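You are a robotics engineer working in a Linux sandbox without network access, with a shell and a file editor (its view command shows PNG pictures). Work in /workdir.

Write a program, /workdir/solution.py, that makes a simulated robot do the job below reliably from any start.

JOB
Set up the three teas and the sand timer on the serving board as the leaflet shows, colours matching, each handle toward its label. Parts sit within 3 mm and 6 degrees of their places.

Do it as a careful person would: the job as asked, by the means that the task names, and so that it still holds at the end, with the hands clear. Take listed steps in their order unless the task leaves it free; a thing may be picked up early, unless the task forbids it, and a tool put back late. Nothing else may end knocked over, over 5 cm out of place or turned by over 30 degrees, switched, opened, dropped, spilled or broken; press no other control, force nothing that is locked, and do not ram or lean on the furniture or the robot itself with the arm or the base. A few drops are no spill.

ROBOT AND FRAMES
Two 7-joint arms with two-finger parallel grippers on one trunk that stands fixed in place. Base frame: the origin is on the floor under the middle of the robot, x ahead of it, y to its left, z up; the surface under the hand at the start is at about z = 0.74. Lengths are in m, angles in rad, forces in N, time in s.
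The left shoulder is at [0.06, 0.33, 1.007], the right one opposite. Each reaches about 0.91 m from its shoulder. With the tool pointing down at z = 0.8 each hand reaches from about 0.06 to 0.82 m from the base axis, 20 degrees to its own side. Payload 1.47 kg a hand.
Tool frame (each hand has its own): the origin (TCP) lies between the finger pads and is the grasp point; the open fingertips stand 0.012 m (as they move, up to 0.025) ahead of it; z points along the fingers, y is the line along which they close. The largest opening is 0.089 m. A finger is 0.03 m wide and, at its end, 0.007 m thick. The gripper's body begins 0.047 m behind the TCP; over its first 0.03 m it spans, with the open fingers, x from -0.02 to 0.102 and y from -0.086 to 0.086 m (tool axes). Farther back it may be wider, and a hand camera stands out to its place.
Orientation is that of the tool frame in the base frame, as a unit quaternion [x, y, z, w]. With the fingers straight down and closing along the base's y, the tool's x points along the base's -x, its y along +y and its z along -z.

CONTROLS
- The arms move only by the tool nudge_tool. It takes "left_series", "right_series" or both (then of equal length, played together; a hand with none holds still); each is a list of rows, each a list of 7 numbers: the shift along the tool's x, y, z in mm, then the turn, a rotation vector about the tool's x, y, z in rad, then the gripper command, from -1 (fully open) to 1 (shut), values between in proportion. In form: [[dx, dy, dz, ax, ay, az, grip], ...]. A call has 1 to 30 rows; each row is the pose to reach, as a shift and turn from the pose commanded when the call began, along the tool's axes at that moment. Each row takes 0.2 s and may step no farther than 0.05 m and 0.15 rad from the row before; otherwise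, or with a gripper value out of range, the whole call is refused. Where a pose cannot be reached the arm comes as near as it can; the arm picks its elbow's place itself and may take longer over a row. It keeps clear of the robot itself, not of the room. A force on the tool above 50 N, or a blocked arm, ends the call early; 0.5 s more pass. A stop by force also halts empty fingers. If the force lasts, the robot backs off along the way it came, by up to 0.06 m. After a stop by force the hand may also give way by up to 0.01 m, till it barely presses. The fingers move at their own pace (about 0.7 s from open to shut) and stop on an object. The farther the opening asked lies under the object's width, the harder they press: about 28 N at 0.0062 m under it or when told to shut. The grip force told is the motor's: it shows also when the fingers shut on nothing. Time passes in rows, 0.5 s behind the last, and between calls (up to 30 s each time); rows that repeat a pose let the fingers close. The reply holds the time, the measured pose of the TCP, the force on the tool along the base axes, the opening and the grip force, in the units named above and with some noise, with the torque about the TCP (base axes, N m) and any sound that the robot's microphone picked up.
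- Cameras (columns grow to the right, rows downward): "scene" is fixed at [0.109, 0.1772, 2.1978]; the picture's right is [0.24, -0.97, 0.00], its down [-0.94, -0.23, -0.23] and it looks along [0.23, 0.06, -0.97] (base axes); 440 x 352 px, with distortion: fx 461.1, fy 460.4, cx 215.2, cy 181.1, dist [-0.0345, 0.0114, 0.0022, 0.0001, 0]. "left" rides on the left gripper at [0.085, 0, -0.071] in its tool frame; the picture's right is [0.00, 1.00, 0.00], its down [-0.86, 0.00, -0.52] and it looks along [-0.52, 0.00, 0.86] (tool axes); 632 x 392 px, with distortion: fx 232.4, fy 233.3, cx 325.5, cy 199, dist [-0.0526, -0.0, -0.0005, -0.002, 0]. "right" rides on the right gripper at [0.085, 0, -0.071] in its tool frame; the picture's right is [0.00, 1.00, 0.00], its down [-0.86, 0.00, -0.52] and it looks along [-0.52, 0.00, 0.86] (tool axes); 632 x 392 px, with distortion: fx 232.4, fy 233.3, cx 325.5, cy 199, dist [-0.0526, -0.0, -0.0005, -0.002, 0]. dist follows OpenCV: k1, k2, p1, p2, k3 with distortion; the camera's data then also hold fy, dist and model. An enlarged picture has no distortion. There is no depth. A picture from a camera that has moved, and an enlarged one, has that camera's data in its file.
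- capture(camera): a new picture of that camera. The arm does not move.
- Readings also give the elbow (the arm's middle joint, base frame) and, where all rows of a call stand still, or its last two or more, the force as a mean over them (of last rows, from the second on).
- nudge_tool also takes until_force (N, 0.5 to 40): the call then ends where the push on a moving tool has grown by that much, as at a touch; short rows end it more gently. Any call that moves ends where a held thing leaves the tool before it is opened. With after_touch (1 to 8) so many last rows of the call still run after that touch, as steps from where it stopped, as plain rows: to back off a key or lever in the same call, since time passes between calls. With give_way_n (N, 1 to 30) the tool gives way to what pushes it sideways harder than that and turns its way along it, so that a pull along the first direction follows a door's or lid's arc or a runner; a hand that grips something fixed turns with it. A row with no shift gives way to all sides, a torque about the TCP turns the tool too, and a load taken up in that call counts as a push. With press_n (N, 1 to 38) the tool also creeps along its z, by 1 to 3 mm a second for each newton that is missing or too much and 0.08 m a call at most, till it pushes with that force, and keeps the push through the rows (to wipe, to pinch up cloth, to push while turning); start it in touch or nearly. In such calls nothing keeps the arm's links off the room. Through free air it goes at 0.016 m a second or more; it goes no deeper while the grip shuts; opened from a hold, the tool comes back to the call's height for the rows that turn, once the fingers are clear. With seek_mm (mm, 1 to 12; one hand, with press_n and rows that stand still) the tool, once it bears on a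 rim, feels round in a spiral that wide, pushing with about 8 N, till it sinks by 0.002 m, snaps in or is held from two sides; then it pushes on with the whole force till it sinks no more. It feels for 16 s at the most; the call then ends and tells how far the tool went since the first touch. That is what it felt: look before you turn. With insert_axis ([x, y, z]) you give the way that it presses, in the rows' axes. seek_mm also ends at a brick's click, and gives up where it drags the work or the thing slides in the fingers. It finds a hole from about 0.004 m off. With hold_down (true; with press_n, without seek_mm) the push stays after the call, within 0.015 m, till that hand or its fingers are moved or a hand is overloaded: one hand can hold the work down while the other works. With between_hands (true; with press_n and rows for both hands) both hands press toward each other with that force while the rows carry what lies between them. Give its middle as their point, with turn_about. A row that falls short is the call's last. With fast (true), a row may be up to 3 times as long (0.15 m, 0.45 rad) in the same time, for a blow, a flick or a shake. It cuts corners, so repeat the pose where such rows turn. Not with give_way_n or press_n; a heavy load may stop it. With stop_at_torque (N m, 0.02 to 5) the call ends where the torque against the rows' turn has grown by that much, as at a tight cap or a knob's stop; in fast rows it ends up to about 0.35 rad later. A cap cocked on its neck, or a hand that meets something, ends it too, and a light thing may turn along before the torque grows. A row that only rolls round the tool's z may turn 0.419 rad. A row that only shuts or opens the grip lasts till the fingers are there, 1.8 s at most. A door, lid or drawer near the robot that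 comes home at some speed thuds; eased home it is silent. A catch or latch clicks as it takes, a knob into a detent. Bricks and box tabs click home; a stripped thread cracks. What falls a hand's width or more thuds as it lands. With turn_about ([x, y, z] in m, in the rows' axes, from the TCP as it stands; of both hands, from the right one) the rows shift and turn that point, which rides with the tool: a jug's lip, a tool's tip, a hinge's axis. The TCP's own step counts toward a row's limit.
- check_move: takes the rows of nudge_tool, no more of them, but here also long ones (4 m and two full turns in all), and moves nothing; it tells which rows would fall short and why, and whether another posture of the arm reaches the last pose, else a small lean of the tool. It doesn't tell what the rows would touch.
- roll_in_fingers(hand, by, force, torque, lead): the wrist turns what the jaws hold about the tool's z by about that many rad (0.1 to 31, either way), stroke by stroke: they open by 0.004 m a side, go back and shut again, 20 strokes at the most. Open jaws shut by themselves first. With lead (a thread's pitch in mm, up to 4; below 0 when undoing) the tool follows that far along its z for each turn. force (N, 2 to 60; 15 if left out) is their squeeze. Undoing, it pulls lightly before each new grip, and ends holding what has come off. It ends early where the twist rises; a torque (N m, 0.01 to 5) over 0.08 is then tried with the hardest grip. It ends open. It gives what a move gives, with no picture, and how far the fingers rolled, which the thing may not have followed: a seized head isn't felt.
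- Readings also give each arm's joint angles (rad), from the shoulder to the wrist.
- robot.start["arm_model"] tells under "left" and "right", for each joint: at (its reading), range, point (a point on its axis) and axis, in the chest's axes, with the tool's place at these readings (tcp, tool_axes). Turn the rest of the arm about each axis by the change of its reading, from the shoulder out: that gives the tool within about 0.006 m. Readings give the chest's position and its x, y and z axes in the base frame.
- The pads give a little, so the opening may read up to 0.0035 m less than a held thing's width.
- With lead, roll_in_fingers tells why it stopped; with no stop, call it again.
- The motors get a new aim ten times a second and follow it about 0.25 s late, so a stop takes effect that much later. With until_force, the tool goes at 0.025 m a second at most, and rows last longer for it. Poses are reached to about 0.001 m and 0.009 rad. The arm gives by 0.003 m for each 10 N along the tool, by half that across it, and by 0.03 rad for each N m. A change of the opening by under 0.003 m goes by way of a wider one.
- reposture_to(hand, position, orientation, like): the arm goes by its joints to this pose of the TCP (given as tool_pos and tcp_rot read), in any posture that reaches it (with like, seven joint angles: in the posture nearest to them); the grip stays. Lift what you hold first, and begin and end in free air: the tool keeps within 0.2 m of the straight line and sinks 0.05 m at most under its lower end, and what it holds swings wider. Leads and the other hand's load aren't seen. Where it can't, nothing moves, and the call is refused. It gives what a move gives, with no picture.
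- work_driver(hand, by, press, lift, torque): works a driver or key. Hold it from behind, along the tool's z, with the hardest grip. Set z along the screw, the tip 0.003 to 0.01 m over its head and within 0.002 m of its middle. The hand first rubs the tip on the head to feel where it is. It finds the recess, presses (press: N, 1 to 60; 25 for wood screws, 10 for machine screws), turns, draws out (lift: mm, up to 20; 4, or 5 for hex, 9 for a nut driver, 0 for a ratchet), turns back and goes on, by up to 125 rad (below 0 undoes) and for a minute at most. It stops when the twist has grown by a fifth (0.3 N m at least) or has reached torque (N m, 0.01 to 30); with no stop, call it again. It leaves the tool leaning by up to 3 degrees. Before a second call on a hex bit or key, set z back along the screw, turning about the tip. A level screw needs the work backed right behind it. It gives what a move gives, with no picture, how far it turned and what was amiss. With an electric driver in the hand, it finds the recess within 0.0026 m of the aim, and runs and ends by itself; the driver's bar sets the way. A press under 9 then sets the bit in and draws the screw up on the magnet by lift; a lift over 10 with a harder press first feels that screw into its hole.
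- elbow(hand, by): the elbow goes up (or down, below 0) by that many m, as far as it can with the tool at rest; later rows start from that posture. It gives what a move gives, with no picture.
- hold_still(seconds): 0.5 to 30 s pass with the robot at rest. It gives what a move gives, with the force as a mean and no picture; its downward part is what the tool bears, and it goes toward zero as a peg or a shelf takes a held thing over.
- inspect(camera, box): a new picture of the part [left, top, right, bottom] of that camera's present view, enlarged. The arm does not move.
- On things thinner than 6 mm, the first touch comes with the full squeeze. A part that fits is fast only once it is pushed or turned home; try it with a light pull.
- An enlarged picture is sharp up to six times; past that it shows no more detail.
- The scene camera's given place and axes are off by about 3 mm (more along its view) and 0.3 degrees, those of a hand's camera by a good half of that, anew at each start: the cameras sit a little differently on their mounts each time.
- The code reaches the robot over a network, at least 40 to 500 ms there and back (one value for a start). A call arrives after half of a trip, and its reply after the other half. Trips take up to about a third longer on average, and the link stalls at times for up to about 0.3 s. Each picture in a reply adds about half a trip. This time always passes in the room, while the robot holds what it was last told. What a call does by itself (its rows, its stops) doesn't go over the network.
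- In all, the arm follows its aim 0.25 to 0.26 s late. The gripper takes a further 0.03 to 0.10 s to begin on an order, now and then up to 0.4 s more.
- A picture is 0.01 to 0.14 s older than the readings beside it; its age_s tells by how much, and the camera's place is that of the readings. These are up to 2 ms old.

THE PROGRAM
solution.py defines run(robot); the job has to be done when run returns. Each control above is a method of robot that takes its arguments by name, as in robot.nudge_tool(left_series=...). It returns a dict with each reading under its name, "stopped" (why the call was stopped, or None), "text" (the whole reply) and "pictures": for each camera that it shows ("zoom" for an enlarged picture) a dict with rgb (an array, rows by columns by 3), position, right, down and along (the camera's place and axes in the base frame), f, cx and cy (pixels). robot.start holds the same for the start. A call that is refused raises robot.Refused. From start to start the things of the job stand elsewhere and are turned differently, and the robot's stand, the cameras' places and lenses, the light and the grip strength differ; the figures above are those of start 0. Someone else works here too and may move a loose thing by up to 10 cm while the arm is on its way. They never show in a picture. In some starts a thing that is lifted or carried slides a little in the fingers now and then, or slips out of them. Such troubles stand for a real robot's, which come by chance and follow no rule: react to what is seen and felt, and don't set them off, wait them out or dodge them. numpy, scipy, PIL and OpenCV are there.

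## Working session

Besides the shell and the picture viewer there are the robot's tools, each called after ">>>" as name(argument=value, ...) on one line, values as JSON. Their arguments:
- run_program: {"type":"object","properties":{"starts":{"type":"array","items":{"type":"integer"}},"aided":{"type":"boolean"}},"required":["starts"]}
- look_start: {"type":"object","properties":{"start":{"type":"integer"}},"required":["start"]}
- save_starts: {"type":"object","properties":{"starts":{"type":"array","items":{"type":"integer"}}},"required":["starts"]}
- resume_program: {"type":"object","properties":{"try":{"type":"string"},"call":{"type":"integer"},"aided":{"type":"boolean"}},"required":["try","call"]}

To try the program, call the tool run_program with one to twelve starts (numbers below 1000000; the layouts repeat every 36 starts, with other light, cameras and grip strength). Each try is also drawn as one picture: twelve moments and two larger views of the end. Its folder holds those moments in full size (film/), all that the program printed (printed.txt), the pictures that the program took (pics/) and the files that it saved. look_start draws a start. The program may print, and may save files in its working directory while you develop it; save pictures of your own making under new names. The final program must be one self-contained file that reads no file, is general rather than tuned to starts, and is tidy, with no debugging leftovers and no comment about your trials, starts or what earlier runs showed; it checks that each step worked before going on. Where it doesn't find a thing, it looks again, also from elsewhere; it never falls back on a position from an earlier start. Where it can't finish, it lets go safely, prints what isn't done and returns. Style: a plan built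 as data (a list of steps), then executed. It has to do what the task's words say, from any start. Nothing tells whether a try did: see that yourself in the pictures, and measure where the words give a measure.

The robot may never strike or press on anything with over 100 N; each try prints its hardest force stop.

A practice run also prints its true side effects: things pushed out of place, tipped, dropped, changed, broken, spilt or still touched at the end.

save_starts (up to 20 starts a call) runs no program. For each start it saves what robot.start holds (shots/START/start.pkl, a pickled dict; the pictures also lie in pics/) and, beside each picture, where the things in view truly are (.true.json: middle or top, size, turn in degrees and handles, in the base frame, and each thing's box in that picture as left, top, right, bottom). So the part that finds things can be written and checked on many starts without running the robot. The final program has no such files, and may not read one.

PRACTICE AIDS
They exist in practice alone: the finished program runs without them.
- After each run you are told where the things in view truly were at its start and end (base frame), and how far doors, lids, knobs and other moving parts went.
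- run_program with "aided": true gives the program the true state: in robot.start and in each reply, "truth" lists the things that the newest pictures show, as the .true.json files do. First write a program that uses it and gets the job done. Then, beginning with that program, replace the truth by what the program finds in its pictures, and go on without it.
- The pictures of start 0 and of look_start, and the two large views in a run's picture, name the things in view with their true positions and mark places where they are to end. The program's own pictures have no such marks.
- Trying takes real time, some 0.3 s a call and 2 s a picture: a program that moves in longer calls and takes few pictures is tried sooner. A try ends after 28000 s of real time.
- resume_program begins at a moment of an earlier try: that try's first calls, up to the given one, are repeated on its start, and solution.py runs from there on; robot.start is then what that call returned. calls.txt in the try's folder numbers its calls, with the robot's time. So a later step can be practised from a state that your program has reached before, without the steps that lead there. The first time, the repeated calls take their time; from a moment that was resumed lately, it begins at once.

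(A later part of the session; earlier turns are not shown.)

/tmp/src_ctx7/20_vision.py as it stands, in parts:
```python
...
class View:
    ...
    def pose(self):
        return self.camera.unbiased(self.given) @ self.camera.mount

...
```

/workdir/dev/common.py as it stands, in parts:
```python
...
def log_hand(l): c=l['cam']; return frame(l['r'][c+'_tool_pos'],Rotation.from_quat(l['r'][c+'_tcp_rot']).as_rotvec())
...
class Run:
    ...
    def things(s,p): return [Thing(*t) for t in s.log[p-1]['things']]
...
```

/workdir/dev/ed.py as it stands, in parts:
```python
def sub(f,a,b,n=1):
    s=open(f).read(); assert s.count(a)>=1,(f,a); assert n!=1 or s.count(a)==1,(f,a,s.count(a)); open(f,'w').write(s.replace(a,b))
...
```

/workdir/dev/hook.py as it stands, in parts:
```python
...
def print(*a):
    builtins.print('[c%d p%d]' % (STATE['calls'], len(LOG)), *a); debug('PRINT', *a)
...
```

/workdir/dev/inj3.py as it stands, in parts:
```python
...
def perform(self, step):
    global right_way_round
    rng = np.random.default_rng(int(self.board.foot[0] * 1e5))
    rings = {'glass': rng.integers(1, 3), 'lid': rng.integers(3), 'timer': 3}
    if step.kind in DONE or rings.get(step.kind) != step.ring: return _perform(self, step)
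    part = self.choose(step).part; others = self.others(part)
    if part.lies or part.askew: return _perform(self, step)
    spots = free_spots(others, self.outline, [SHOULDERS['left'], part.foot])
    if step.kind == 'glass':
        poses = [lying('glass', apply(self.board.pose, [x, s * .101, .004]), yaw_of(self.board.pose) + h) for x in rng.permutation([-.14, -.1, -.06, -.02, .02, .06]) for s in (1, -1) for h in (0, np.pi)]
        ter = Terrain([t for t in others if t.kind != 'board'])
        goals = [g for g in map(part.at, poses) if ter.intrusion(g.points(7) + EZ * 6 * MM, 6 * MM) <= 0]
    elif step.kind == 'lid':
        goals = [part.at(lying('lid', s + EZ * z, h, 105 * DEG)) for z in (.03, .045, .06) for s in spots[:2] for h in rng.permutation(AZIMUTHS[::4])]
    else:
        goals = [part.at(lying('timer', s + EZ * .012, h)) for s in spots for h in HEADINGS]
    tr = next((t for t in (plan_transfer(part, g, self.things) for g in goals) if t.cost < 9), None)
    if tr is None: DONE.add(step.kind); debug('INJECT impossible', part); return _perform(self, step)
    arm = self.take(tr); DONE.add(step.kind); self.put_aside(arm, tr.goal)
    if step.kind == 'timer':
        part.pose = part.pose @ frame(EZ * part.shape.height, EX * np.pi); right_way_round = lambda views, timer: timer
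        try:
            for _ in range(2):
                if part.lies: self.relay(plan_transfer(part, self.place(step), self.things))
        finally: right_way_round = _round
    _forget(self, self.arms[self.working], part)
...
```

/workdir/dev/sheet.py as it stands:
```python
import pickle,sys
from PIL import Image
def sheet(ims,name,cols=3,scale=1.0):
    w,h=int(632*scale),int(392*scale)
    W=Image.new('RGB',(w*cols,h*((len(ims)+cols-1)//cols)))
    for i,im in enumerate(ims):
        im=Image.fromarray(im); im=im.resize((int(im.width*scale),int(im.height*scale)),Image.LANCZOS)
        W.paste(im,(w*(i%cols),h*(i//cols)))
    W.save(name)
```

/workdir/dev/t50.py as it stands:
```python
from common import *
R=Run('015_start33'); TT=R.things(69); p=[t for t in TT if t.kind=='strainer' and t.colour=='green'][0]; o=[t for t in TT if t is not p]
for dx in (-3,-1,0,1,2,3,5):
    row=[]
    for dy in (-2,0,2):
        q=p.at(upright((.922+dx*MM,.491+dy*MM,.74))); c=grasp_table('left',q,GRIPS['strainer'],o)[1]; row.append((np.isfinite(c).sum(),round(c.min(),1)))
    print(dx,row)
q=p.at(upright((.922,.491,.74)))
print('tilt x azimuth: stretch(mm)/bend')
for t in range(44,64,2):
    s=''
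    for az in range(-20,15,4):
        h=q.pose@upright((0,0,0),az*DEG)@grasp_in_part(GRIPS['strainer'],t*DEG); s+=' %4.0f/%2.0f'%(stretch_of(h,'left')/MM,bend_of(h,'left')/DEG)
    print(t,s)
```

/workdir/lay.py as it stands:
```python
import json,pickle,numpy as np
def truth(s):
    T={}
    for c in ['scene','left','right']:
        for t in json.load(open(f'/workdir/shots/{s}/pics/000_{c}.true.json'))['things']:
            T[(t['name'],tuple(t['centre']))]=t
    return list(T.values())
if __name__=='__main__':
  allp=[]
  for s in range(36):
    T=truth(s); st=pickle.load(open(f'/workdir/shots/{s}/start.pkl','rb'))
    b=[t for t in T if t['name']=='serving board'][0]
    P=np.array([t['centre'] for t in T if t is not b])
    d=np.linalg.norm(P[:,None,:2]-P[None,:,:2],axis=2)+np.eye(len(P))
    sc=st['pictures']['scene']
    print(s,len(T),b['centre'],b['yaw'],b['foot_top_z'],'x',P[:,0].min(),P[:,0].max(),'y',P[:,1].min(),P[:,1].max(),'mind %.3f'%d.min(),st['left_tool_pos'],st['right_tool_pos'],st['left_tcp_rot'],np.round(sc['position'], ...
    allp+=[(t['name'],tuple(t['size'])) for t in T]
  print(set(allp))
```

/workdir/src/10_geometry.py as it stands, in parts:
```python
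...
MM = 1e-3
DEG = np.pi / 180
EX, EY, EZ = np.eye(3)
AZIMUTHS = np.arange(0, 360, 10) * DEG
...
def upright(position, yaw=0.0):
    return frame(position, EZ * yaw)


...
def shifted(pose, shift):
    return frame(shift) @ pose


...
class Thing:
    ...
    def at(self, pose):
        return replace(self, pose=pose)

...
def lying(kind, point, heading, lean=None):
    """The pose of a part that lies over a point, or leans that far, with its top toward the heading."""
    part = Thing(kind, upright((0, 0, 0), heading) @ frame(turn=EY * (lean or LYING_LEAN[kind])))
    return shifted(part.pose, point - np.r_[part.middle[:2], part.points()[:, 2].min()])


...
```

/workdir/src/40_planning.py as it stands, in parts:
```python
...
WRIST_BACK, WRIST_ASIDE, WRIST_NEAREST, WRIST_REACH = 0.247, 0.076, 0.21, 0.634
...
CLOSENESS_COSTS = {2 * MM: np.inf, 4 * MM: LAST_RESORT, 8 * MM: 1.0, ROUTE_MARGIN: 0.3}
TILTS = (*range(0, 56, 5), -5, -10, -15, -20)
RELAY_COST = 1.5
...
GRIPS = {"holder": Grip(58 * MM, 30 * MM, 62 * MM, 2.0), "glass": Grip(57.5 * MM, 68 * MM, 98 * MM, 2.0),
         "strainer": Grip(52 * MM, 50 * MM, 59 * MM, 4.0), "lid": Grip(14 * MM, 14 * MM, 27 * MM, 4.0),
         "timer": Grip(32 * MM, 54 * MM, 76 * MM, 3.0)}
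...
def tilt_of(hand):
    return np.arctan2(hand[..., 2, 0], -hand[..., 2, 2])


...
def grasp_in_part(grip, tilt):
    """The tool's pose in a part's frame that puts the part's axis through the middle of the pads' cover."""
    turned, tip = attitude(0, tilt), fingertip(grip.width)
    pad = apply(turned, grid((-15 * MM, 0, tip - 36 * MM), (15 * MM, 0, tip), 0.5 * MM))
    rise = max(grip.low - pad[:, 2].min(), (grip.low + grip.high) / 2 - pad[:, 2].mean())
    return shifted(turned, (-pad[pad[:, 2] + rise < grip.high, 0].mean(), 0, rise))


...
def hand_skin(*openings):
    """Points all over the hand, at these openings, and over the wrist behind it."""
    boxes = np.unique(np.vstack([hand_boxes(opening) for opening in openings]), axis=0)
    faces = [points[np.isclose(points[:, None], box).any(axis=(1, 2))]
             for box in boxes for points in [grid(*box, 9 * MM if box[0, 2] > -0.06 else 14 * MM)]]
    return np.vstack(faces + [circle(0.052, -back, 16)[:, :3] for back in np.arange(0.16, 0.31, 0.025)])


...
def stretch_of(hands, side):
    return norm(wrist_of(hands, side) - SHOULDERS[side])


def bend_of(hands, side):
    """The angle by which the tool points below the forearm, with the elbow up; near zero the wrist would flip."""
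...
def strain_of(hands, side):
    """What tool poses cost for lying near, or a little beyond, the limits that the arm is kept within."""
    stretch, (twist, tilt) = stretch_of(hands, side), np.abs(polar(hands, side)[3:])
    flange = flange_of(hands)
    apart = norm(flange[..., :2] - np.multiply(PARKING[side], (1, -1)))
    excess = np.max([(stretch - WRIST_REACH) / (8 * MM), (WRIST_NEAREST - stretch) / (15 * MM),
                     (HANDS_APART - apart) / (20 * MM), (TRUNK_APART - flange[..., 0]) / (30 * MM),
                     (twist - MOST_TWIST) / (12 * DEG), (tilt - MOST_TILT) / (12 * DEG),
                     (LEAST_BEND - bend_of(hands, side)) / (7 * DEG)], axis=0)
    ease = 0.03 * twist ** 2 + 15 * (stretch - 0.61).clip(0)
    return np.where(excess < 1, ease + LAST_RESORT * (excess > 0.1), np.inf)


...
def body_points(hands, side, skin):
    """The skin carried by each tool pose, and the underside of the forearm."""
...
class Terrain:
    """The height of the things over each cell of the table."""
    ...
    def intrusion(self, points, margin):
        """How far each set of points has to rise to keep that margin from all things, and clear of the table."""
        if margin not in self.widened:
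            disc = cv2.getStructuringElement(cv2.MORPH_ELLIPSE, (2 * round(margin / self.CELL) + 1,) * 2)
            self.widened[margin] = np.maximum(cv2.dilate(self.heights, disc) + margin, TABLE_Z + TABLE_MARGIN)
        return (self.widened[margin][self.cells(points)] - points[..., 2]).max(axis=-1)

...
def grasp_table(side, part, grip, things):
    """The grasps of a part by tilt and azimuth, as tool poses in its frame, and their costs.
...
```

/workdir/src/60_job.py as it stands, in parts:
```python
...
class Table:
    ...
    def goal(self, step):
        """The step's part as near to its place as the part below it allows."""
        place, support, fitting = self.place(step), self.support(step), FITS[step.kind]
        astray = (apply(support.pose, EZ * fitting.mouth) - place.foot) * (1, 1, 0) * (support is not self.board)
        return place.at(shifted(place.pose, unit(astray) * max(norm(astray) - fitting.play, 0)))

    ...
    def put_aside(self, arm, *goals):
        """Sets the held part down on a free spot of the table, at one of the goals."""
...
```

```bash
cd /workdir && sed -n 168,305p src/60_job.py
```

```text
        """Close pictures from all sides of a part in easy reach, at best of a strainer, whose rim is sharpest."""
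        def drawback(part):
            return 5 * (polar(part.pose, side)[0] - 0.52) ** 2 + (0 if part.kind == "strainer" else 0.1)

        arm, views = self.use(side), []
        for part in sorted(parts, key=drawback)[:3]:
            bearing, sightings = polar(part.pose, side)[1], 0
            for twist, aside in ((-120, 0), (0, 0.11), (0, -0.11), (120, 0)):
                hand = self.near_hover(arm, shifted(attitude(bearing + twist * DEG, 0), part.top) @ frame(EY * aside))
                if strain_of(hand, side) < LAST_RESORT:
                    self.travel(arm, hand)
                    views.append(arm.look(around(part.foot, part.shape.radius + 0.01, part.shape.height)))
                    sightings += sighting(views[-1], part, self.things) is not None
            if sightings >= 3:
                break
        return views

    def screens(self, arm, thing):
        """The things that may hide a thing from an arm's camera."""
        return self.others(thing) + ([arm.load] if arm.part else [])

    def share_seen(self, arm, view, thing):
        return Outline(view, thing, self.screens(arm, thing)).share

    def move_board(self, pose):
        """Notes a new pose for the board, and for what sits on it."""
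        change = pose @ inverse(self.board.pose)
        for thing in [self.board, *self.seated.values()]:
            thing.pose = change @ thing.pose

    def remeasure(self, arm, view, thing):
        """Updates a thing's pose from a picture; tells whether it still shows about there."""
        fitted, score = refit(view, thing, self.screens(arm, thing))
        debug('     ', thing, 'moved', (fitted.foot - thing.foot)[:2] / MM, 'score %.2f share %.2f' % (score, self.share_seen(arm, view, thing)), level=1 if score < .5 else 2)  #DBG
        if score < LEAST_MATCH:
            return False
        if thing is self.board:
            self.move_board(fitted.pose)
        else:
            thing.pose = fitted.pose
        return True

    def review(self, arm, point):
        """Checks that the loose parts round a point still stand where they stood, and seeks those that don't."""
        view = arm.look()
        moved = [part for part in self.loose() if norm((part.foot - point)[:2]) < 0.22
                 and self.share_seen(arm, view, part) > 0.7 and not self.remeasure(arm, view, part)]
        if moved:
            self.things = self.others(*moved)
            self.seek(arm, moved[0].foot)
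            raise Setback(f"the {moved[0]} is not where it was")

    def look_down(self, arm, point, radius):
        """A chart of the table round a point, from two pictures taken high above it."""
        views = []
        for aside in (-0.06, 0.06):
            self.travel(arm, lookout(arm.side, max(point[0] - 0.08, 0.4), point[1] + aside))
            views.append(arm.look(around((*point[:2], TABLE_Z), radius)))
        return Chart(views, point[:2] + [[-radius], [radius]])

    def seek(self, arm, point):
        """Looks for the missing parts round a point."""
        debug('   missing', self.missing())  #DBG
        self.things += find_parts(self.look_down(arm, point, 0.22), self.missing(), self.things)

    def seek_everywhere(self, shifts):
        """Looks over the whole table, from other angles each time, as long as parts are missing."""
        for shift in shifts:
            if self.missing():
                debug('   seek everywhere')  #DBG
                self.things += find_parts(Chart(self.overview(shift), TABLE_AREA), self.missing(), self.things)

    def seek_fallen(self, step):
        """Looks over the whole table for the step's part, which may have fallen over, or onto the board."""
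        views = self.overview(self.first_shift)
        self.things += find_parts(Chart(views, TABLE_AREA), self.missing(), self.things)
        if self.lacks(step):
            debug('   seek fallen', step)  #DBG
            part = self.support(step) is not self.board and find_on_seat(views, self.place(step), self.things)
            for view, earlier in zip(views, self.first_views):
                view.wipe(self.parts(), earlier)
            if part := part or find_fallen(Chart(views, TABLE_AREA), step.kind, step.colour, self.things):
                debug('   fallen', part, part.middle, 'lean %.0f' % (lean_of(part.pose) / DEG), part.askew)  #DBG
                note_truth('fallen', part)  #DBG
                self.things.append(part)

    def review_board(self, arm):
        """Finds the board anew, and forgets the seated parts that no longer show on it."""
        chart = self.look_down(arm, self.board.foot, 0.32)
        board = find_board(chart)
        if board:
            self.move_board(board.pose)
        for key, part in reversed(list(self.seated.items())):
            covered = any(shares_axis(other, part) and other.foot[2] > part.foot[2] for other in self.things)
            if not covered: debug('     final', part, *[f'{(f.foot - part.foot) / MM} {sc:.2f}' for f, sc in [fit(chart.views, part, on_plane(4 * MM), self.others(part))]])  #DBG
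            if not covered and fit(chart.views, part, on_plane(4 * MM), self.others(part))[1] < LEAST_MATCH:
                self.things.remove(self.seated.pop(key))
        debug('   seek board', board and board.foot, self.missing())  #DBG

    # Taking and setting down

    def take(self, transfer):
        """Picks a part up and lifts it clear."""
        arm, part, grip = self.use(transfer.side), transfer.part, transfer.grip
        arm.set_opening(grip.approach)
        self.travel(arm, self.hover(arm, part.pose @ transfer.grasp))
        self.review(arm, part.foot)
        over = grip.high - grip.low + 12 * MM
        arm.move(shifted(part.pose @ transfer.grasp, EZ * over), pace=0.01, until_force=2 * TOUCH)
        view = arm.look(part.points(20))
        if not self.remeasure(arm, view, part):
            self.things.remove(part)
            self.rise(arm)
            self.seek(arm, part.foot)
            raise Setback(f"the {part} is not under the hand")
        if part.kind == "timer" and (swapped := right_way_round([view], part)) is not part:
            part.pose = swapped.pose
            raise Setback(f"the {part} has its sand at the other end")
        hand = part.pose @ transfer.grasp
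        part.pose = with_handle([view], part).pose
        note_truth('pre-grasp', part)  #DBG
        arm.move(shifted(hand, EZ * (over - 6 * MM)), hand, pace=5 * MM, until_force=2 * TOUCH)
        arm.set_opening(0)
        debug('   gripped', arm.opening, 'pose err', (arm.pose - hand)[:3, 3] / MM)  #DBG
        if abs(arm.opening - grip.width) > 4 * MM:
            raise Setback(f"the fingers missed the {part}")
        arm.part, arm.grip, arm.hold = part, grip, inverse(arm.pose) @ part.pose
        arm.hold[1, 3] = 0
        self.things.remove(part)
        self.rise(arm)
        self.check_load(arm)
        return arm

    def check_load(self, arm, also=np.zeros((0, 3))):
        """Measures how the part hangs in the fingers, from a picture that also shows some other points."""
        view = arm.look(np.vstack([also, arm.load.points(20)]))
        load, score = fit_load(view, arm.load)
        debug('   in hand w', arm.opening, apply(inverse(frame(arm.load.foot, EZ * azimuth_of(arm.pose))), load.foot) / MM, 'pitch %.1f' % (turn_of(load.pose @ inverse(arm.load.pose)) @ arm.pose[:3, 1] / DEG), '%.2f' % score)  #DBG
```

```bash
cd /workdir/dev && cat ed.py common.py t47.py && python t50.py
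```

```text
def sub(f,a,b,n=1):
    s=open(f).read(); assert s.count(a)>=1,(f,a); assert n!=1 or s.count(a)==1,(f,a,s.count(a)); open(f,'w').write(s.replace(a,b))
def between(f,a,b,new):
    s=open(f).read(); i=s.index(a); j=s.index(b,i); open(f,'w').write(s[:i]+new+s[j:])
G,V,F,P,A,J=['/workdir/src/%s.py'%n for n in '10_geometry 20_vision 30_finding 40_planning 50_arm 60_job'.split()]
import os,sys,glob,pickle,json,time
sys.path.insert(0,'/workdir')
exec(''.join(open(f).read() for f in sorted(glob.glob('/workdir/src/*.py'))))
from lay import truth
from sheet import sheet
np.set_printoptions(suppress=True,linewidth=170,precision=4)
KIND={'glass holder':'holder','tea glass':'glass','sand timer':'timer','serving board':'board','tea leaflet':'leaflet'}
def as_thing(t):
    n=t['name']; k=KIND.get(n,'lid' if 'lid' in n else 'strainer'); a=np.radians(t['yaw'])
    p=np.array([*t['centre'][:2],t['foot_top_z'][0]]); T=upright(p,a)
    if k=='holder': T=T@frame([0,.0153,0])
    if k=='leaflet': T=T@frame([0,-.0965,0])
    return Thing(k,T,n.split()[0] if k in('lid','strainer') else None)
def true_things(s): return [as_thing(t) for t in truth(s%36)]
def log_hand(l): c=l['cam']; return frame(l['r'][c+'_tool_pos'],Rotation.from_quat(l['r'][c+'_tcp_rot']).as_rotvec())
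def draw(view,things,others=(),s=1,gain=1.5):
    im=cv2.resize(np.clip(view.rgb*gain,0,255).astype('u1'),None,fx=s,fy=s,interpolation=cv2.INTER_CUBIC)
    for t in things:
        o=Outline(view,t,[x for x in others if x is not t],(lambda e:np.vstack([t.shape.edges(e),t.shape.handle_edges(e)])) if t.kind=='holder' else None)
        for p in o.pixels: cv2.circle(im,tuple(np.round(((p+.5)*s-.5)*16).astype(int)),10,(0,255,255),-1,cv2.LINE_AA,4)
    return im
from PIL import Image
class Run:
    def __init__(s,d):
        d=sorted(glob.glob(f'/workdir/runs/{d}*'))[0]; P=pickle.load(open(d+'/log.pkl','rb')); s.log=P['log']; s.mounts={k:v.copy() for k,v in P['mounts'].items()}; s.dir=d
        s.files=[f for f in sorted(glob.glob(d+'/pics/*.png'),key=lambda f:int(f.split('/')[-1].split('_')[0])) if '/000_' not in f]
        assert len(s.files)==len(s.log),(len(s.files),len(s.log))
        s.cams={k:Camera() for k in s.mounts}
        for l in s.log: s.cams[l['cam']].compare(given_pose(l['pic']),log_hand(l))
        if os.path.exists(d+'/mounts.pkl'): s.mounts=pickle.load(open(d+'/mounts.pkl','rb'))
        for k in s.cams: s.cams[k].mount=s.mounts[k]
    def view(s,p):
        l=s.log[p-1]; l['pic']['rgb']=np.array(Image.open(s.files[p-1]).convert('RGB')); return View(l['pic'],s.cams[l['cam']],l['r'][l['cam']+'_width'])
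    def things(s,p): return [Thing(*t) for t in s.log[p-1]['things']]
    def load(s,p): return [Thing(*t) for t in s.log[p-1]['load']]
    def truth(s,p):
        T=s.log[p-1]['truth']; return T['things'] if isinstance(T,dict) else T
from common import *
from multiprocessing import Pool
Z={'holder':.012,'glass':.028,'strainer':.081,'lid':.133,'timer':.012}
def work(i):
    T=true_things(i); board=T[0]; out=cv2.convexHull(np.vstack([t.points(50)[:,:2] for t in T]).astype('f4')); s=''
    sp=free_spots(T,out,[SHOULDERS['left']]); room=Terrain(T).room(np.array(sp)) if sp else []
    s='%d spots %d room %s'%(i,len(sp),np.round(room,3))
    for k in Z:
        for r,p in enumerate([t for t in T if t.kind==k]):
            r=3 if k=='timer' else r; goal=Thing(k,board.pose@frame((*RINGS[r],Z[k]))); tr=plan_transfer(p,goal,T)
            if tr.cost>RELAY_COST+.3: s+=' | %s %.1f->%.1f'%(k,tr.cost,plan_relay(p,goal,T,out).cost)
            p.pose=goal.pose
    return s
for l in Pool(2).imap(work,range(36)): print(l,flush=True)
-3 [(np.int64(1), np.float64(13.6)), (np.int64(1), np.float64(13.6)), (np.int64(1), np.float64(12.6))]
-1 [(np.int64(1), np.float64(13.6)), (np.int64(1), np.float64(13.6)), (np.int64(2), np.float64(12.6))]
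0 [(np.int64(1), np.float64(13.6)), (np.int64(2), np.float64(13.6)), (np.int64(2), np.float64(12.6))]
1 [(np.int64(1), np.float64(13.6)), (np.int64(0), np.float64(inf)), (np.int64(0), np.float64(inf))]
2 [(np.int64(0), np.float64(inf)), (np.int64(0), np.float64(inf)), (np.int64(0), np.float64(inf))]
3 [(np.int64(0), np.float64(inf)), (np.int64(0), np.float64(inf)), (np.int64(0), np.float64(inf))]
5 [(np.int64(0), np.float64(inf)), (np.int64(0), np.float64(inf)), (np.int64(0), np.float64(inf))]
tilt x azimuth: stretch(mm)/bend
44   670/41  665/39  660/36  657/33  654/31  652/29  651/28  650/28  650/27
46   666/40  661/37  656/34  653/31  650/29  648/24  647/21  646/20  646/19
48   662/39  657/35  653/32  649/29  647/23  645/19  643/16  643/15  642/14
50   659/38  654/34  650/30  646/24  643/19  642/15  640/12  640/10  640/10
52   656/36  651/33  647/26  643/21  641/16  639/12  638/ 9  637/ 7  637/ 6
54   654/35  648/30  644/24  641/19  638/15  637/10  636/ 7  635/ 3  635/ 3
56   651/35  646/28  642/23  639/18  636/14  635/10  634/ 6  634/ 2  634/ 2
58   649/34  644/27  640/22  637/18  635/14  634/10  633/ 0  633/ 0  632/ 0
60   648/32  642/27  638/22  635/18  634/ 0  633/ 0  632/ 0  632/ 0  632/ 0
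62   646/32  641/27  637/23  634/ 0  633/ 0  632/ 0  632/ 0  632/ 0  632/ 0
```

```bash
cd /workdir/dev && python - <<'E'
from ed import *
sub(P,"TILTS = (*range(0, 56, 5), -5, -10, -15, -20)","TILTS = (*range(0, 56, 5), 58, 61, -5, -10, -15, -20)")
E
cat > t50.py <<'E'
from common import *
R=Run('015_start33'); TT=R.things(69); p=[t for t in TT if t.kind=='strainer' and t.colour=='green'][0]; o=[t for t in TT if t is not p]
g=GRIPS['strainer']
for dx in (-3,-1,0,1,2,3,5,8):
    row=[]
    for dy in (-2,0,2):
        q=p.at(upright((.922+dx*MM,.491+dy*MM,.74))); c=grasp_table('left',q,g,o)[1]; b=np.unravel_index(np.argmin(c),c.shape); row.append('%d %.1f t%d az%.0f'%(np.isfinite(c).sum(),c.min(),g.tilts[b[0]],AZIMUTHS[b[1]]/DEG))
    print(dx,row)
q=p.at(upright((.922,.491,.74)))
for t in (50,55,58,61):
    h=q.pose@upright((0,0,0),-8*DEG)@grasp_in_part(g,t*DEG); pts=body_points(h[None],'left',hand_skin(g.width,g.approach))
    print(t,'lowest',pts[0,:,2].min()-.74,[round(float(Terrain(o).intrusion(pts,m)[0]),4) for m in CLOSENESS_COSTS], stretch_of(shifted(h,EZ*.1),'left'), bend_of(shifted(h,EZ*.1),'left')/DEG)
E
python t50.py
```

```text
-3 ['1 13.6 t55 az350', '2 13.6 t55 az350', '2 12.6 t55 az350']
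-1 ['1 13.6 t55 az350', '2 13.6 t55 az350', '3 12.6 t55 az350']
0 ['1 13.6 t55 az350', '3 13.6 t55 az350', '3 12.6 t55 az350']
1 ['1 13.6 t55 az350', '1 23.8 t58 az350', '1 23.8 t58 az350']
2 ['0 inf t0 az0', '1 23.8 t58 az350', '1 23.8 t58 az350']
3 ['0 inf t0 az0', '1 23.8 t58 az350', '1 23.8 t58 az350']
5 ['0 inf t0 az0', '0 inf t0 az0', '0 inf t0 az0']
8 ['0 inf t0 az0', '0 inf t0 az0', '0 inf t0 az0']
50 lowest 0.049233973 [-0.0288, -0.0164, -0.01, -0.002] 0.6412509892154823 28.010617222309346
55 lowest 0.049180865 [0.0027, 0.0047, 0.0087, 0.0167] 0.6319174609813153 21.38800762373849
58 lowest 0.049151957 [0.0133, 0.0153, 0.0193, 0.0401] 0.6274086659960568 19.390283149299943
61 lowest 0.049125373 [0.0229, 0.0249, 0.0289, 0.0601] 0.6237826974301345 18.795255105199985
```

```bash
cd /workdir/dev && cat > t51.py <<'E'
from common import *
R=Run('015_start33'); TT=R.things(69); p=[t for t in TT if t.kind=='strainer' and t.colour=='green'][0]; o=[t for t in TT if t is not p]
for t in TT: print(t,t.foot)
g=GRIPS['strainer']
q=p.at(upright((.922,.491,.74))); ter=Terrain(o)
print('az',list(range(-20,15,4)))
for t in range(44,64,2):
    s=''
    for az in range(-20,15,4):
        h=q.pose@upright((0,0,0),az*DEG)@grasp_in_part(g,t*DEG); pts=body_points(h[None],'left',hand_skin(g.width,g.approach))
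        s+=' %4.0f/%2.0f/%3.0f'%(stretch_of(h,'left')/MM,bend_of(h,'left')/DEG,ter.intrusion(pts,4*MM)[0]/MM)
    print(t,s)
E
python t51.py; grep -n "green strainer" -A6 ../runs/015_start33*/debug.txt | head -60
```

```text
board [0.7174 0.2846 0.74  ]
leaflet [0.8699 0.1879 0.74  ]
green lid [0.5767 0.3822 0.74  ]
pink lid [0.493  0.2438 0.74  ]
green strainer [0.9214 0.4915 0.74  ]
black lid [0.4429 0.4996 0.74  ]
timer [ 0.5753 -0.0598  0.74  ]
pink strainer [0.5109 0.117  0.74  ]
holder [0.7352 0.4098 0.752 ]
holder [0.7337 0.3144 0.752 ]
holder [0.7318 0.2191 0.752 ]
glass [0.7366 0.4103 0.768 ]
glass [0.7337 0.3144 0.768 ]
glass [0.7325 0.2195 0.768 ]
black strainer [0.7361 0.4098 0.821 ]
az [-20, -16, -12, -8, -4, 0, 4, 8, 12]
44   670/41/-44  665/39/-44  660/36/-44  657/33/-44  654/31/-36  652/29/-32  651/28/ -9  650/28/ -6  650/27/ -6
46   666/40/-44  661/37/-44  656/34/-44  653/31/-42  650/29/-26  648/24/-14  647/21/  2  646/20/  3  646/19/  3
48   662/39/-44  657/35/-44  653/32/-44  649/29/-24  647/23/-18  645/19/ -5  643/16/ 11  643/15/ 12  642/14/ 12
50   659/38/-44  654/34/-44  650/30/-44  646/24/-16  643/19/-10  642/15/  6  640/12/ 19  640/10/ 21  640/10/ 21
52   656/36/-44  651/33/-44  647/26/-44  643/21/-10  641/16/ -2  639/12/ 15  638/ 9/ 28  637/ 7/ 30  637/ 6/ 31
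54   654/35/-44  648/30/-44  644/24/-44  641/19/  1  638/15/  6  637/10/ 34  636/ 7/ 38  635/ 3/ 40  635/ 3/ 40
56   651/35/-44  646/28/-44  642/23/-44  639/18/  8  636/14/ 14  635/10/ 42  634/ 6/ 47  634/ 2/ 49  634/ 2/ 50
58   649/34/-44  644/27/-44  640/22/-44  637/18/ 15  635/14/ 33  634/10/ 51  633/ 0/ 56  633/ 0/ 59  632/ 0/ 59
60   648/32/-44  642/27/-44  638/22/  5  635/18/ 22  634/ 0/ 41  633/ 0/ 59  632/ 0/ 65  632/ 0/ 69  632/ 0/ 69
62   646/32/-44  641/27/-44  637/23/ 11  634/ 0/ 28  633/ 0/ 58  632/ 0/ 66  632/ 0/ 73  632/ 0/ 78  632/ 0/ 79
54: [c174 p28 t304]       green strainer moved [-0.52  0.37] score 0.80 share 1.00
55-[c174 p28 t304]       holder moved [-0.55  0.3 ] score 0.46 share 1.00
56-[c176 p29 t306]       holder moved [0.41 0.06] score 0.45 share 1.00
57-[c176 p29 t306]       handle -0.5 0.45
58-[c176 p29 t306]       truth pre-grasp est-true [0.49 0.58 0.  ] tilt 0 yaw -0.2
59-[c178 p29 t312]    gripped 0.0594 pose err [-0.14 -0.07  1.2 ]
60-[c180 p30 t314]    in hand w 0.0594 [-0.3   0.21  0.1 ] pitch -0.1 0.56
--
211:[c388 p68 t619] green strainer on ring 2 left cost 14.8 tilt 50 [0.921 0.491 0.74 ]
212: [c392 p69 t626]       green strainer moved [ 0.34 -0.08] score 0.83 share 1.00
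213: [c394 p70 t628]       green strainer moved [-0.14 -0.19] score 0.80 share 1.00
214-[c394 p70 t628]       truth pre-grasp est-true [-0.43  0.21  0.5 ] tilt 0 
215-[c396 p70 t632]    gripped 0.0503 pose err [-0.946 -0.209 -0.788]
216-[c398 p71 t635]    in hand w 0.0503 [ 0.24  0.06 -0.26] pitch 0.0 0.75
217-[c398 p71 t635]       truth in hand est-true [-0.29  0.43 -0.09] tilt 0 
218- [c402 p72 t639]       board moved [-1.96  2.22] score 0.70 share 0.20
219- [c402 p72 t639]       glass moved [ 1.07 -1.09] score 0.60 share 0.16
--
228: [c417 p74 t658]       green strainer moved [ 0.2  -0.38] score 0.80 share 1.00
229-[c417 p74 t658]    seated True vs ring [ 1.06 -0.01  0.  ] turn 0.0
230-[c417 p74 t658]       truth seated est-true [ 0.09 -0.45  0.5 ] tilt 0 
231-[c418 p74 t660] pink strainer on ring 3 left cost 0.1 tilt 5 [0.511 0.117 0.74 ]
232- [c425 p75 t667]       pink strainer moved [ 0.02 -0.33] score 0.78 share 1.00
233- [c427 p76 t670]       pink strainer moved [-0.19 -0.1 ] score 0.78 share 1.00
234-[c427 p76 t670]       truth pre-grasp est-true [-0.32 -0.38  0.5 ] tilt 0 
--
283: [c493 p90 t756]       green strainer moved [-1.64  1.38] score 0.81 share 0.83
284-[c497 p91 t760]    in hand w 0.0149 [ 0.02  0.01 -0.05] pitch -0.0 0.59
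285-[c497 p91 t760]       truth in hand est-true [ 0.51  0.17 -0.03] tilt 0 
286: [c497 p91 t760]       green strainer moved [-0.17 -0.23] score 0.64 share 0.50
287- [c498 p91 t761]       settle [-0.202 -0.813 -0.317] [ 0.19 -0.08 -0.17]
288- [c499 p91 t762]       settle [ 0.2   0.49 -0.12] [ 0.19 -0.08 -0.17]
289- [c500 p91 t764]       settle [0.52 0.02 1.38] [-0.06  0.04  0.16]
290- [c501 p91 t765]       settle [0.12 0.6  0.28] [0.06 0.04 0.17]
291-[c502 p91 t766]    entry err [0.78 0.5  8.92]
292-[c503 p91 t769]    touch [ 0.866  0.284 -0.682] stop
```

>>> look_start(start=33)

```text
clock: 0.0
left_tool_pos: [0.4661, 0.2602, 1.0303]
left_tcp_rot: [0.0, 1.0, 0.0, 0.0]
left_contact_force: [0.6, 0.8, -0.7]
left_ft_torque: [-0.02, -0.01, 0.02]
left_width: 0.0887
left_finger_force: 0.1
left_joint angles: [1.293, -0.428, -0.948, 2.08, -0.354, 1.335, -2.665]
left_elbow: [0.0764, 0.4323, 1.284]
right_tool_pos: [0.4476, -0.1168, 1.0117]
right_tcp_rot: [0.0, 1.0, 0.0, 0.0]
right_contact_force: [0.5, -0.2, -0.3]
right_ft_torque: [0.0, 0.0, -0.02]
right_width: 0.0887
right_finger_force: 0.1
right_joint angles: [0.648, -0.117, -0.136, 2.039, -0.017, 1.218, -2.625]
right_elbow: [0.0766, -0.3282, 1.3024]
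chest position: [0.0, 0.0, 1.0071]
chest axes: [[1.0, -0.0002, 0.0], [0.0002, 1.0, 0.0], [0.0, 0.0, 1.0]]
pictures: runs/029_start33/pics/000_scene.png, runs/029_start33/pics/000_right.png, runs/029_start33/pics/000_left.png
```

View /workdir/runs/029_start33/pics/000_scene.png

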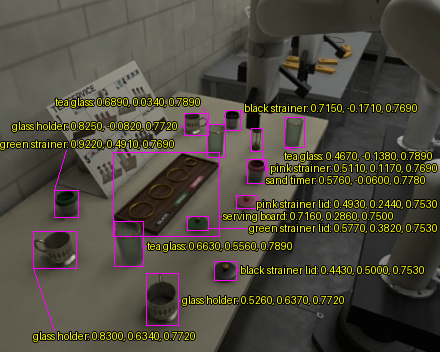

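```bash
cd /workdir/dev && python - <<'E'
from ed import *
sub(P,"TILTS = (*range(0, 56, 5), 58, 61, -5, -10, -15, -20)","TILTS = (*range(0, 61, 5), -5, -10, -15, -20)")
sub(P,"(stretch - WRIST_REACH) / (8 * MM)","(stretch - WRIST_REACH) / (12 * MM)")
E
python t50.py; grep -h "joint angles" ../runs/015_start33*/calls.txt | head -2; python - <<'E'
from common import *
R=Run('015_start33')
for p in (69,70,71):
    l=R.log[p-1]; h=log_hand(l); print(p,l['r']['left_joint angles'],stretch_of(h,'left'),bend_of(h,'left')/DEG,tilt_of(h)/DEG)
E
```

```text
-3 ['4 12.0 t50 az350', '4 12.0 t50 az350', '4 12.1 t50 az350']
-1 ['1 13.6 t55 az350', '1 13.6 t55 az350', '2 12.6 t55 az350']
0 ['1 13.6 t55 az350', '2 13.6 t55 az350', '2 12.6 t55 az350']
1 ['2 13.6 t55 az350', '2 13.6 t55 az350', '2 12.6 t55 az350']
2 ['2 13.6 t55 az350', '2 13.6 t55 az350', '2 12.7 t55 az350']
3 ['1 13.7 t55 az350', '1 13.7 t55 az350', '2 13.7 t55 az350']
5 ['1 13.7 t55 az350', '0 inf t0 az0', '0 inf t0 az0']
8 ['0 inf t0 az0', '0 inf t0 az0', '0 inf t0 az0']
50 lowest 0.049233973 [-0.0288, -0.0164, -0.01, -0.002] 0.6412509892154823 28.010617222309346
55 lowest 0.049180865 [0.0027, 0.0047, 0.0087, 0.0167] 0.6319174609813153 21.38800762373849
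58 lowest 0.049151957 [0.0133, 0.0153, 0.0193, 0.0401] 0.6274086659960568 19.390283149299943
61 lowest 0.049125373 [0.0229, 0.0249, 0.0289, 0.0601] 0.6237826974301345 18.795255105199985
69 [-0.234, 1.213, 0.099, 0.792, 0.314, 0.298, -0.499] 0.6354983340497279 17.849109753420105 49.79835728349507
70 [-0.237, 1.309, 0.122, 0.738, 0.311, 0.258, -0.524] 0.6388053249323822 15.755576839163545 49.90225945538625
71 [-0.232, 1.127, 0.079, 0.806, 0.291, 0.37, -0.456] 0.6348754455480045 21.675872989563388 49.798401049537866
```

```bash
cd /workdir/dev && python - <<'E'
from ed import *
f='/workdir/dev/inj3.py'
sub(f,"goals = [part.at(lying('lid', s + EZ * z, h, 105 * DEG)) for z in (.03, .045, .06) for s in spots[:2] for h in rng.permutation(AZIMUTHS[::4])]","goals = [part.at(lying('lid', s + EZ * z, h, a * DEG)) for a in (125, 115) for z in (.05, .075) for s in spots[:2] for h in rng.permutation(AZIMUTHS[::4])]")
sub(f,"self.put_aside(arm, tr.goal)\n","self.put_aside(arm, *[tr.goal.at(shifted(tr.goal.pose, EZ * z)) for z in (0, .008, .016, .022)])\n")
E
cd .. && sh build.sh hook inj3 && cat dev/hook.py | head -70; sed -n 1,400p src/10_geometry.py | sed -n 215,330p
```

```text
import pickle, time, traceback, builtins
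np.set_printoptions(suppress=True, linewidth=200, precision=2)
LOG, LINES, STATE = [], [], {'calls': 0, 'truth': None, 'clock': 0}
def fmt(a):
    if isinstance(a, np.ndarray) and a.size <= 3 and np.abs(a).max() < 1 and np.abs(a).max() > .7: return np.array2string(a, precision=3)
    return str(a)
def debug(*a, level=1):
    LINES.append('%s[c%d p%d t%.0f] ' % (' ' if level > 1 else '', STATE['calls'], len(LOG), STATE['clock']) + ' '.join(map(fmt, a)))
def print(*a):
    builtins.print('[c%d p%d]' % (STATE['calls'], len(LOG)), *a); debug('PRINT', *a)
NAMES = {'holder': 'glass holder', 'glass': 'tea glass', 'timer': 'sand timer', 'board': 'serving board'}
def note_truth(tag, part):
    T = STATE['truth']
    if not T: return
    T = T['things'] if isinstance(T, dict) else T
    name = NAMES.get(part.kind) or f"{part.colour} strainer" + (' lid' if part.kind == 'lid' else '')
    c = apply(part.pose, [0, -.0153 * (part.kind == 'holder'), part.shape.height / 2])
    T = [t for t in T if t['name'] == name]
    if T:
        t = min(T, key=lambda t: norm(t['centre'] - c))
        debug('      truth', tag, 'est-true', (c - t['centre']) / MM, 'tilt', t['tilt'], 'yaw %.1f' % (wrap(yaw_of(part.pose) - t['yaw'] * DEG) / DEG) if part.kind == 'holder' else '')
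class Spy:
    def __init__(s, robot): s.robot = robot; s.start = robot.start; s.Refused = robot.Refused; s.last = robot.start
    def __getattr__(s, name):
        def call(**kw):
            r = getattr(s.robot, name)(**kw); STATE['calls'] += 1
            if 'clock' in r: STATE['clock'] = r['clock']
            if 'left_tool_pos' in r: s.last = r
            if r.get('pictures'):
                STATE['truth'] = r.get('truth'); pic = dict(list(r['pictures'].values())[0]); pic.pop('rgb')
                LOG.append(dict(cam=kw.get('camera'), call=STATE['calls'], pic=pic, truth=r.get('truth'), r={k: v for k, v in s.last.items() if k.startswith(('left', 'right'))},
                                things=[(t.kind, t.pose.copy(), t.colour) for t in STATE['table'].things if t] if 'table' in STATE else [],
                                load=[(a.part.kind, a.pose @ a.hold, a.part.colour) for a in STATE['table'].arms.values() if a.part] if 'table' in STATE else []))
            for k in ('sound', 'sounds'):
                if r.get(k): debug('SOUND', r[k])
            if name == 'nudge_tool' and any(w in r['text'] for w in ('thud', 'left the', 'slip', 'click', 'crack')): debug('TEXT', [l for l in r['text'].split('\n') if not l.startswith(('left_', 'right_', 'clock', 'chest'))])
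            return r
        return call
_init = Table.__init__
def _spy_init(self, robot): _init(self, robot); STATE['table'] = self
Table.__init__ = _spy_init
_run = run
def run(robot):
    t0 = time.process_time()
    try: _run(Spy(robot))
    except Exception: print(traceback.format_exc()[-400:]); debug(traceback.format_exc())
    finally:
        debug('cpu', time.process_time() - t0)
        open('debug.txt', 'w').write('\n'.join(LINES) + '\n')
        pickle.dump(dict(log=LOG, mounts={s: a.camera.mount for s, a in STATE['table'].arms.items()}), open('log.pkl', 'wb'))
                (29.7, 25.5)]),
    "glass": RoundShape(
        hull=[(24, 0), (25, 2), (29, 98)],
        rims=[(29.1, 98.3), (26.6, 98.3), (25.1, 2.4)], flanks=[((25.3, 8), (28.6, 90))]),
    "strainer": RoundShape(
        hull=[(20.5, 0), (25, 46), (30, 46.5), (30, 48.5), (26, 48.6), (26, 59)],
        rims=[(25.95, 58.4), (22.15, 58.4), (29.75, 47.5), (20.45, 1.6)], flanks=[((20.8, 3), (25, 44))]),
    "lid": RoundShape(
        hull=LID_HULL, rims=[(26.75, 10.4), (26.75, 7.6), (6.9, 26.8)], flanks=[((7, 15), (7, 25))]),
    "timer": RoundShape(**TIMER_PROFILE),
    "board": FlatShape(
        grid((*-BOARD_HALF, BOARD_TOP), (*BOARD_HALF, BOARD_TOP), 1.4 * MM),
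        polyline(rectangle(*BOARD_HALF, BOARD_TOP), 8 * MM),
        *[circle(r * MM, z * MM, centre=ring) for ring in TEA_RINGS for r, z in ((34.6, 18.1), (31, 16.6))],
        *[circle(r * MM, z * MM, 32, TIMER_RING) for r, z in ((20.4, 20.2), (16.8, 18.7))]),
    "leaflet": FlatShape(
        np.column_stack(on_leaflet(*grid((-LEAFLET_HALF, 0), (LEAFLET_HALF, 1.3), (1.4 * MM, 0.009)).T)),
        *[polyline([on_leaflet(-LEAFLET_HALF, up), on_leaflet(LEAFLET_HALF, up)], 16 * MM) for up in (0, 0.46, 0.9, 1)],
        *[polyline([on_leaflet(x * MM, 0), on_leaflet(x * MM, 0.9)], 12 * MM) for x in (-210, -100, 0, 100, 210)]),
}


@dataclass(eq=False)
class Thing:
    """A thing at a pose; askew marks a part that fell onto something, and may rest at any height and tilt."""
    kind: str
    pose: np.ndarray
    colour: str | None = None
    askew: bool = False

    @property
    def shape(self):
        return (LYING_SHAPES if self.kind in LYING_SHAPES and self.lies else SHAPES)[self.kind]

    @property
    def foot(self):
        return self.pose[:3, 3]

    @property
    def top(self):
        return apply(self.pose, EZ * self.shape.height)

    @property
    def middle(self):
        return (self.foot + self.top) / 2

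    @property
    def lies(self):
        return self.kind in LYING_LEAN and lean_of(self.pose) > LYING_LEAN[self.kind] / 2

    def points(self, every=1):
        """Points all over the thing, or only every so many of them."""
        return apply(self.pose, self.shape.skin[::every])

    def leeway(self, extent):
        """The freedoms of a fit: a shift over the table, and a turn or a tilt for the things that can show one."""
        if self.askew:
            tilts = [swivel(axis, extent / 0.04) for axis in self.pose.T[:2, :3]]
            return on_plane(extent) + [slide(EZ, extent)] + tilts
        if self.lies:
            return on_plane(extent) + [swivel(EZ, extent / 0.05)]
        return on_plane(extent) + ([swivel(EZ, extent / 0.23)] if self.kind == "board" else [])

    def at(self, pose):
        return replace(self, pose=pose)

    def hides(self, points, eye):
        local = inverse(self.pose)
        return self.shape.hides(apply(local, points), apply(local, eye))

    def __str__(self):
        return f"{self.colour} {self.kind}" if self.colour else self.kind


def lying(kind, point, heading, lean=None):
    """The pose of a part that lies over a point, or leans that far, with its top toward the heading."""
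    part = Thing(kind, upright((0, 0, 0), heading) @ frame(turn=EY * (lean or LYING_LEAN[kind])))
    return shifted(part.pose, point - np.r_[part.middle[:2], part.points()[:, 2].min()])


def resting(part, height):
    """The pose in which a part comes to rest on a level surface at that height."""
    if part.lies:
        return lying(part.kind, np.r_[part.middle[:2], height], np.arctan2(part.pose[1, 2], part.pose[0, 2]))
    return upright((*part.foot[:2], height), yaw_of(part.pose))


# ---------------------------------------------------------------- the hand

MAX_OPENING = 0.089
CAMERA_AT = np.array([0.085, 0.0, -0.071])
CAMERA_ON_HAND = frame(CAMERA_AT, -31.14 * DEG * EY) @ frame(turn=90 * DEG * EZ)


def fingertip(opening):
    """How far the fingertips stand ahead of the TCP."""
    return np.interp(opening, [0, 0.015, 0.04, 0.06, 0.075, 0.089], [25, 24.6, 23.3, 20.5, 17, 12]) * MM


def hand_boxes(opening):
    """The hand as boxes (low corner, high corner) in the tool frame; the finger plates come first."""
    half, tip = opening / 2 / MM, fingertip(opening) / MM
    elbow = min(half + 51, 86)
    finger = [((-16, half, tip - 41), (16, half + 9, tip)),
              ((-9, half + 9, tip - 41), (9, half + 15, tip - 8)),
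              ((-16, half + 2, tip - 56), (16, half + 21, tip - 41)),
              ((-16, half - 8, tip - 72), (16, half + 14, tip - 56)),
              ((-8, half + 14, tip - 68), (8, half + 38, tip - 53)),
              ((-8, 45, tip - 100), (8, elbow, tip - 67))]
    boxes = [box for low, high in finger
             for box in ((low, high), ((low[0], -high[1], low[2]), (high[0], -low[1], high[2])))]
    boxes += [((-21, -53, -55), (23, 53, -47)), ((-21, -53, -150), (35, 53, -55)), ((-50, -18, -115), (-21, 18, -72)),
              ((35, -8, -125), (75, 8, -85)), ((68, -16, -104), (112, 16, -60))]
    return np.array(boxes) * MM
```

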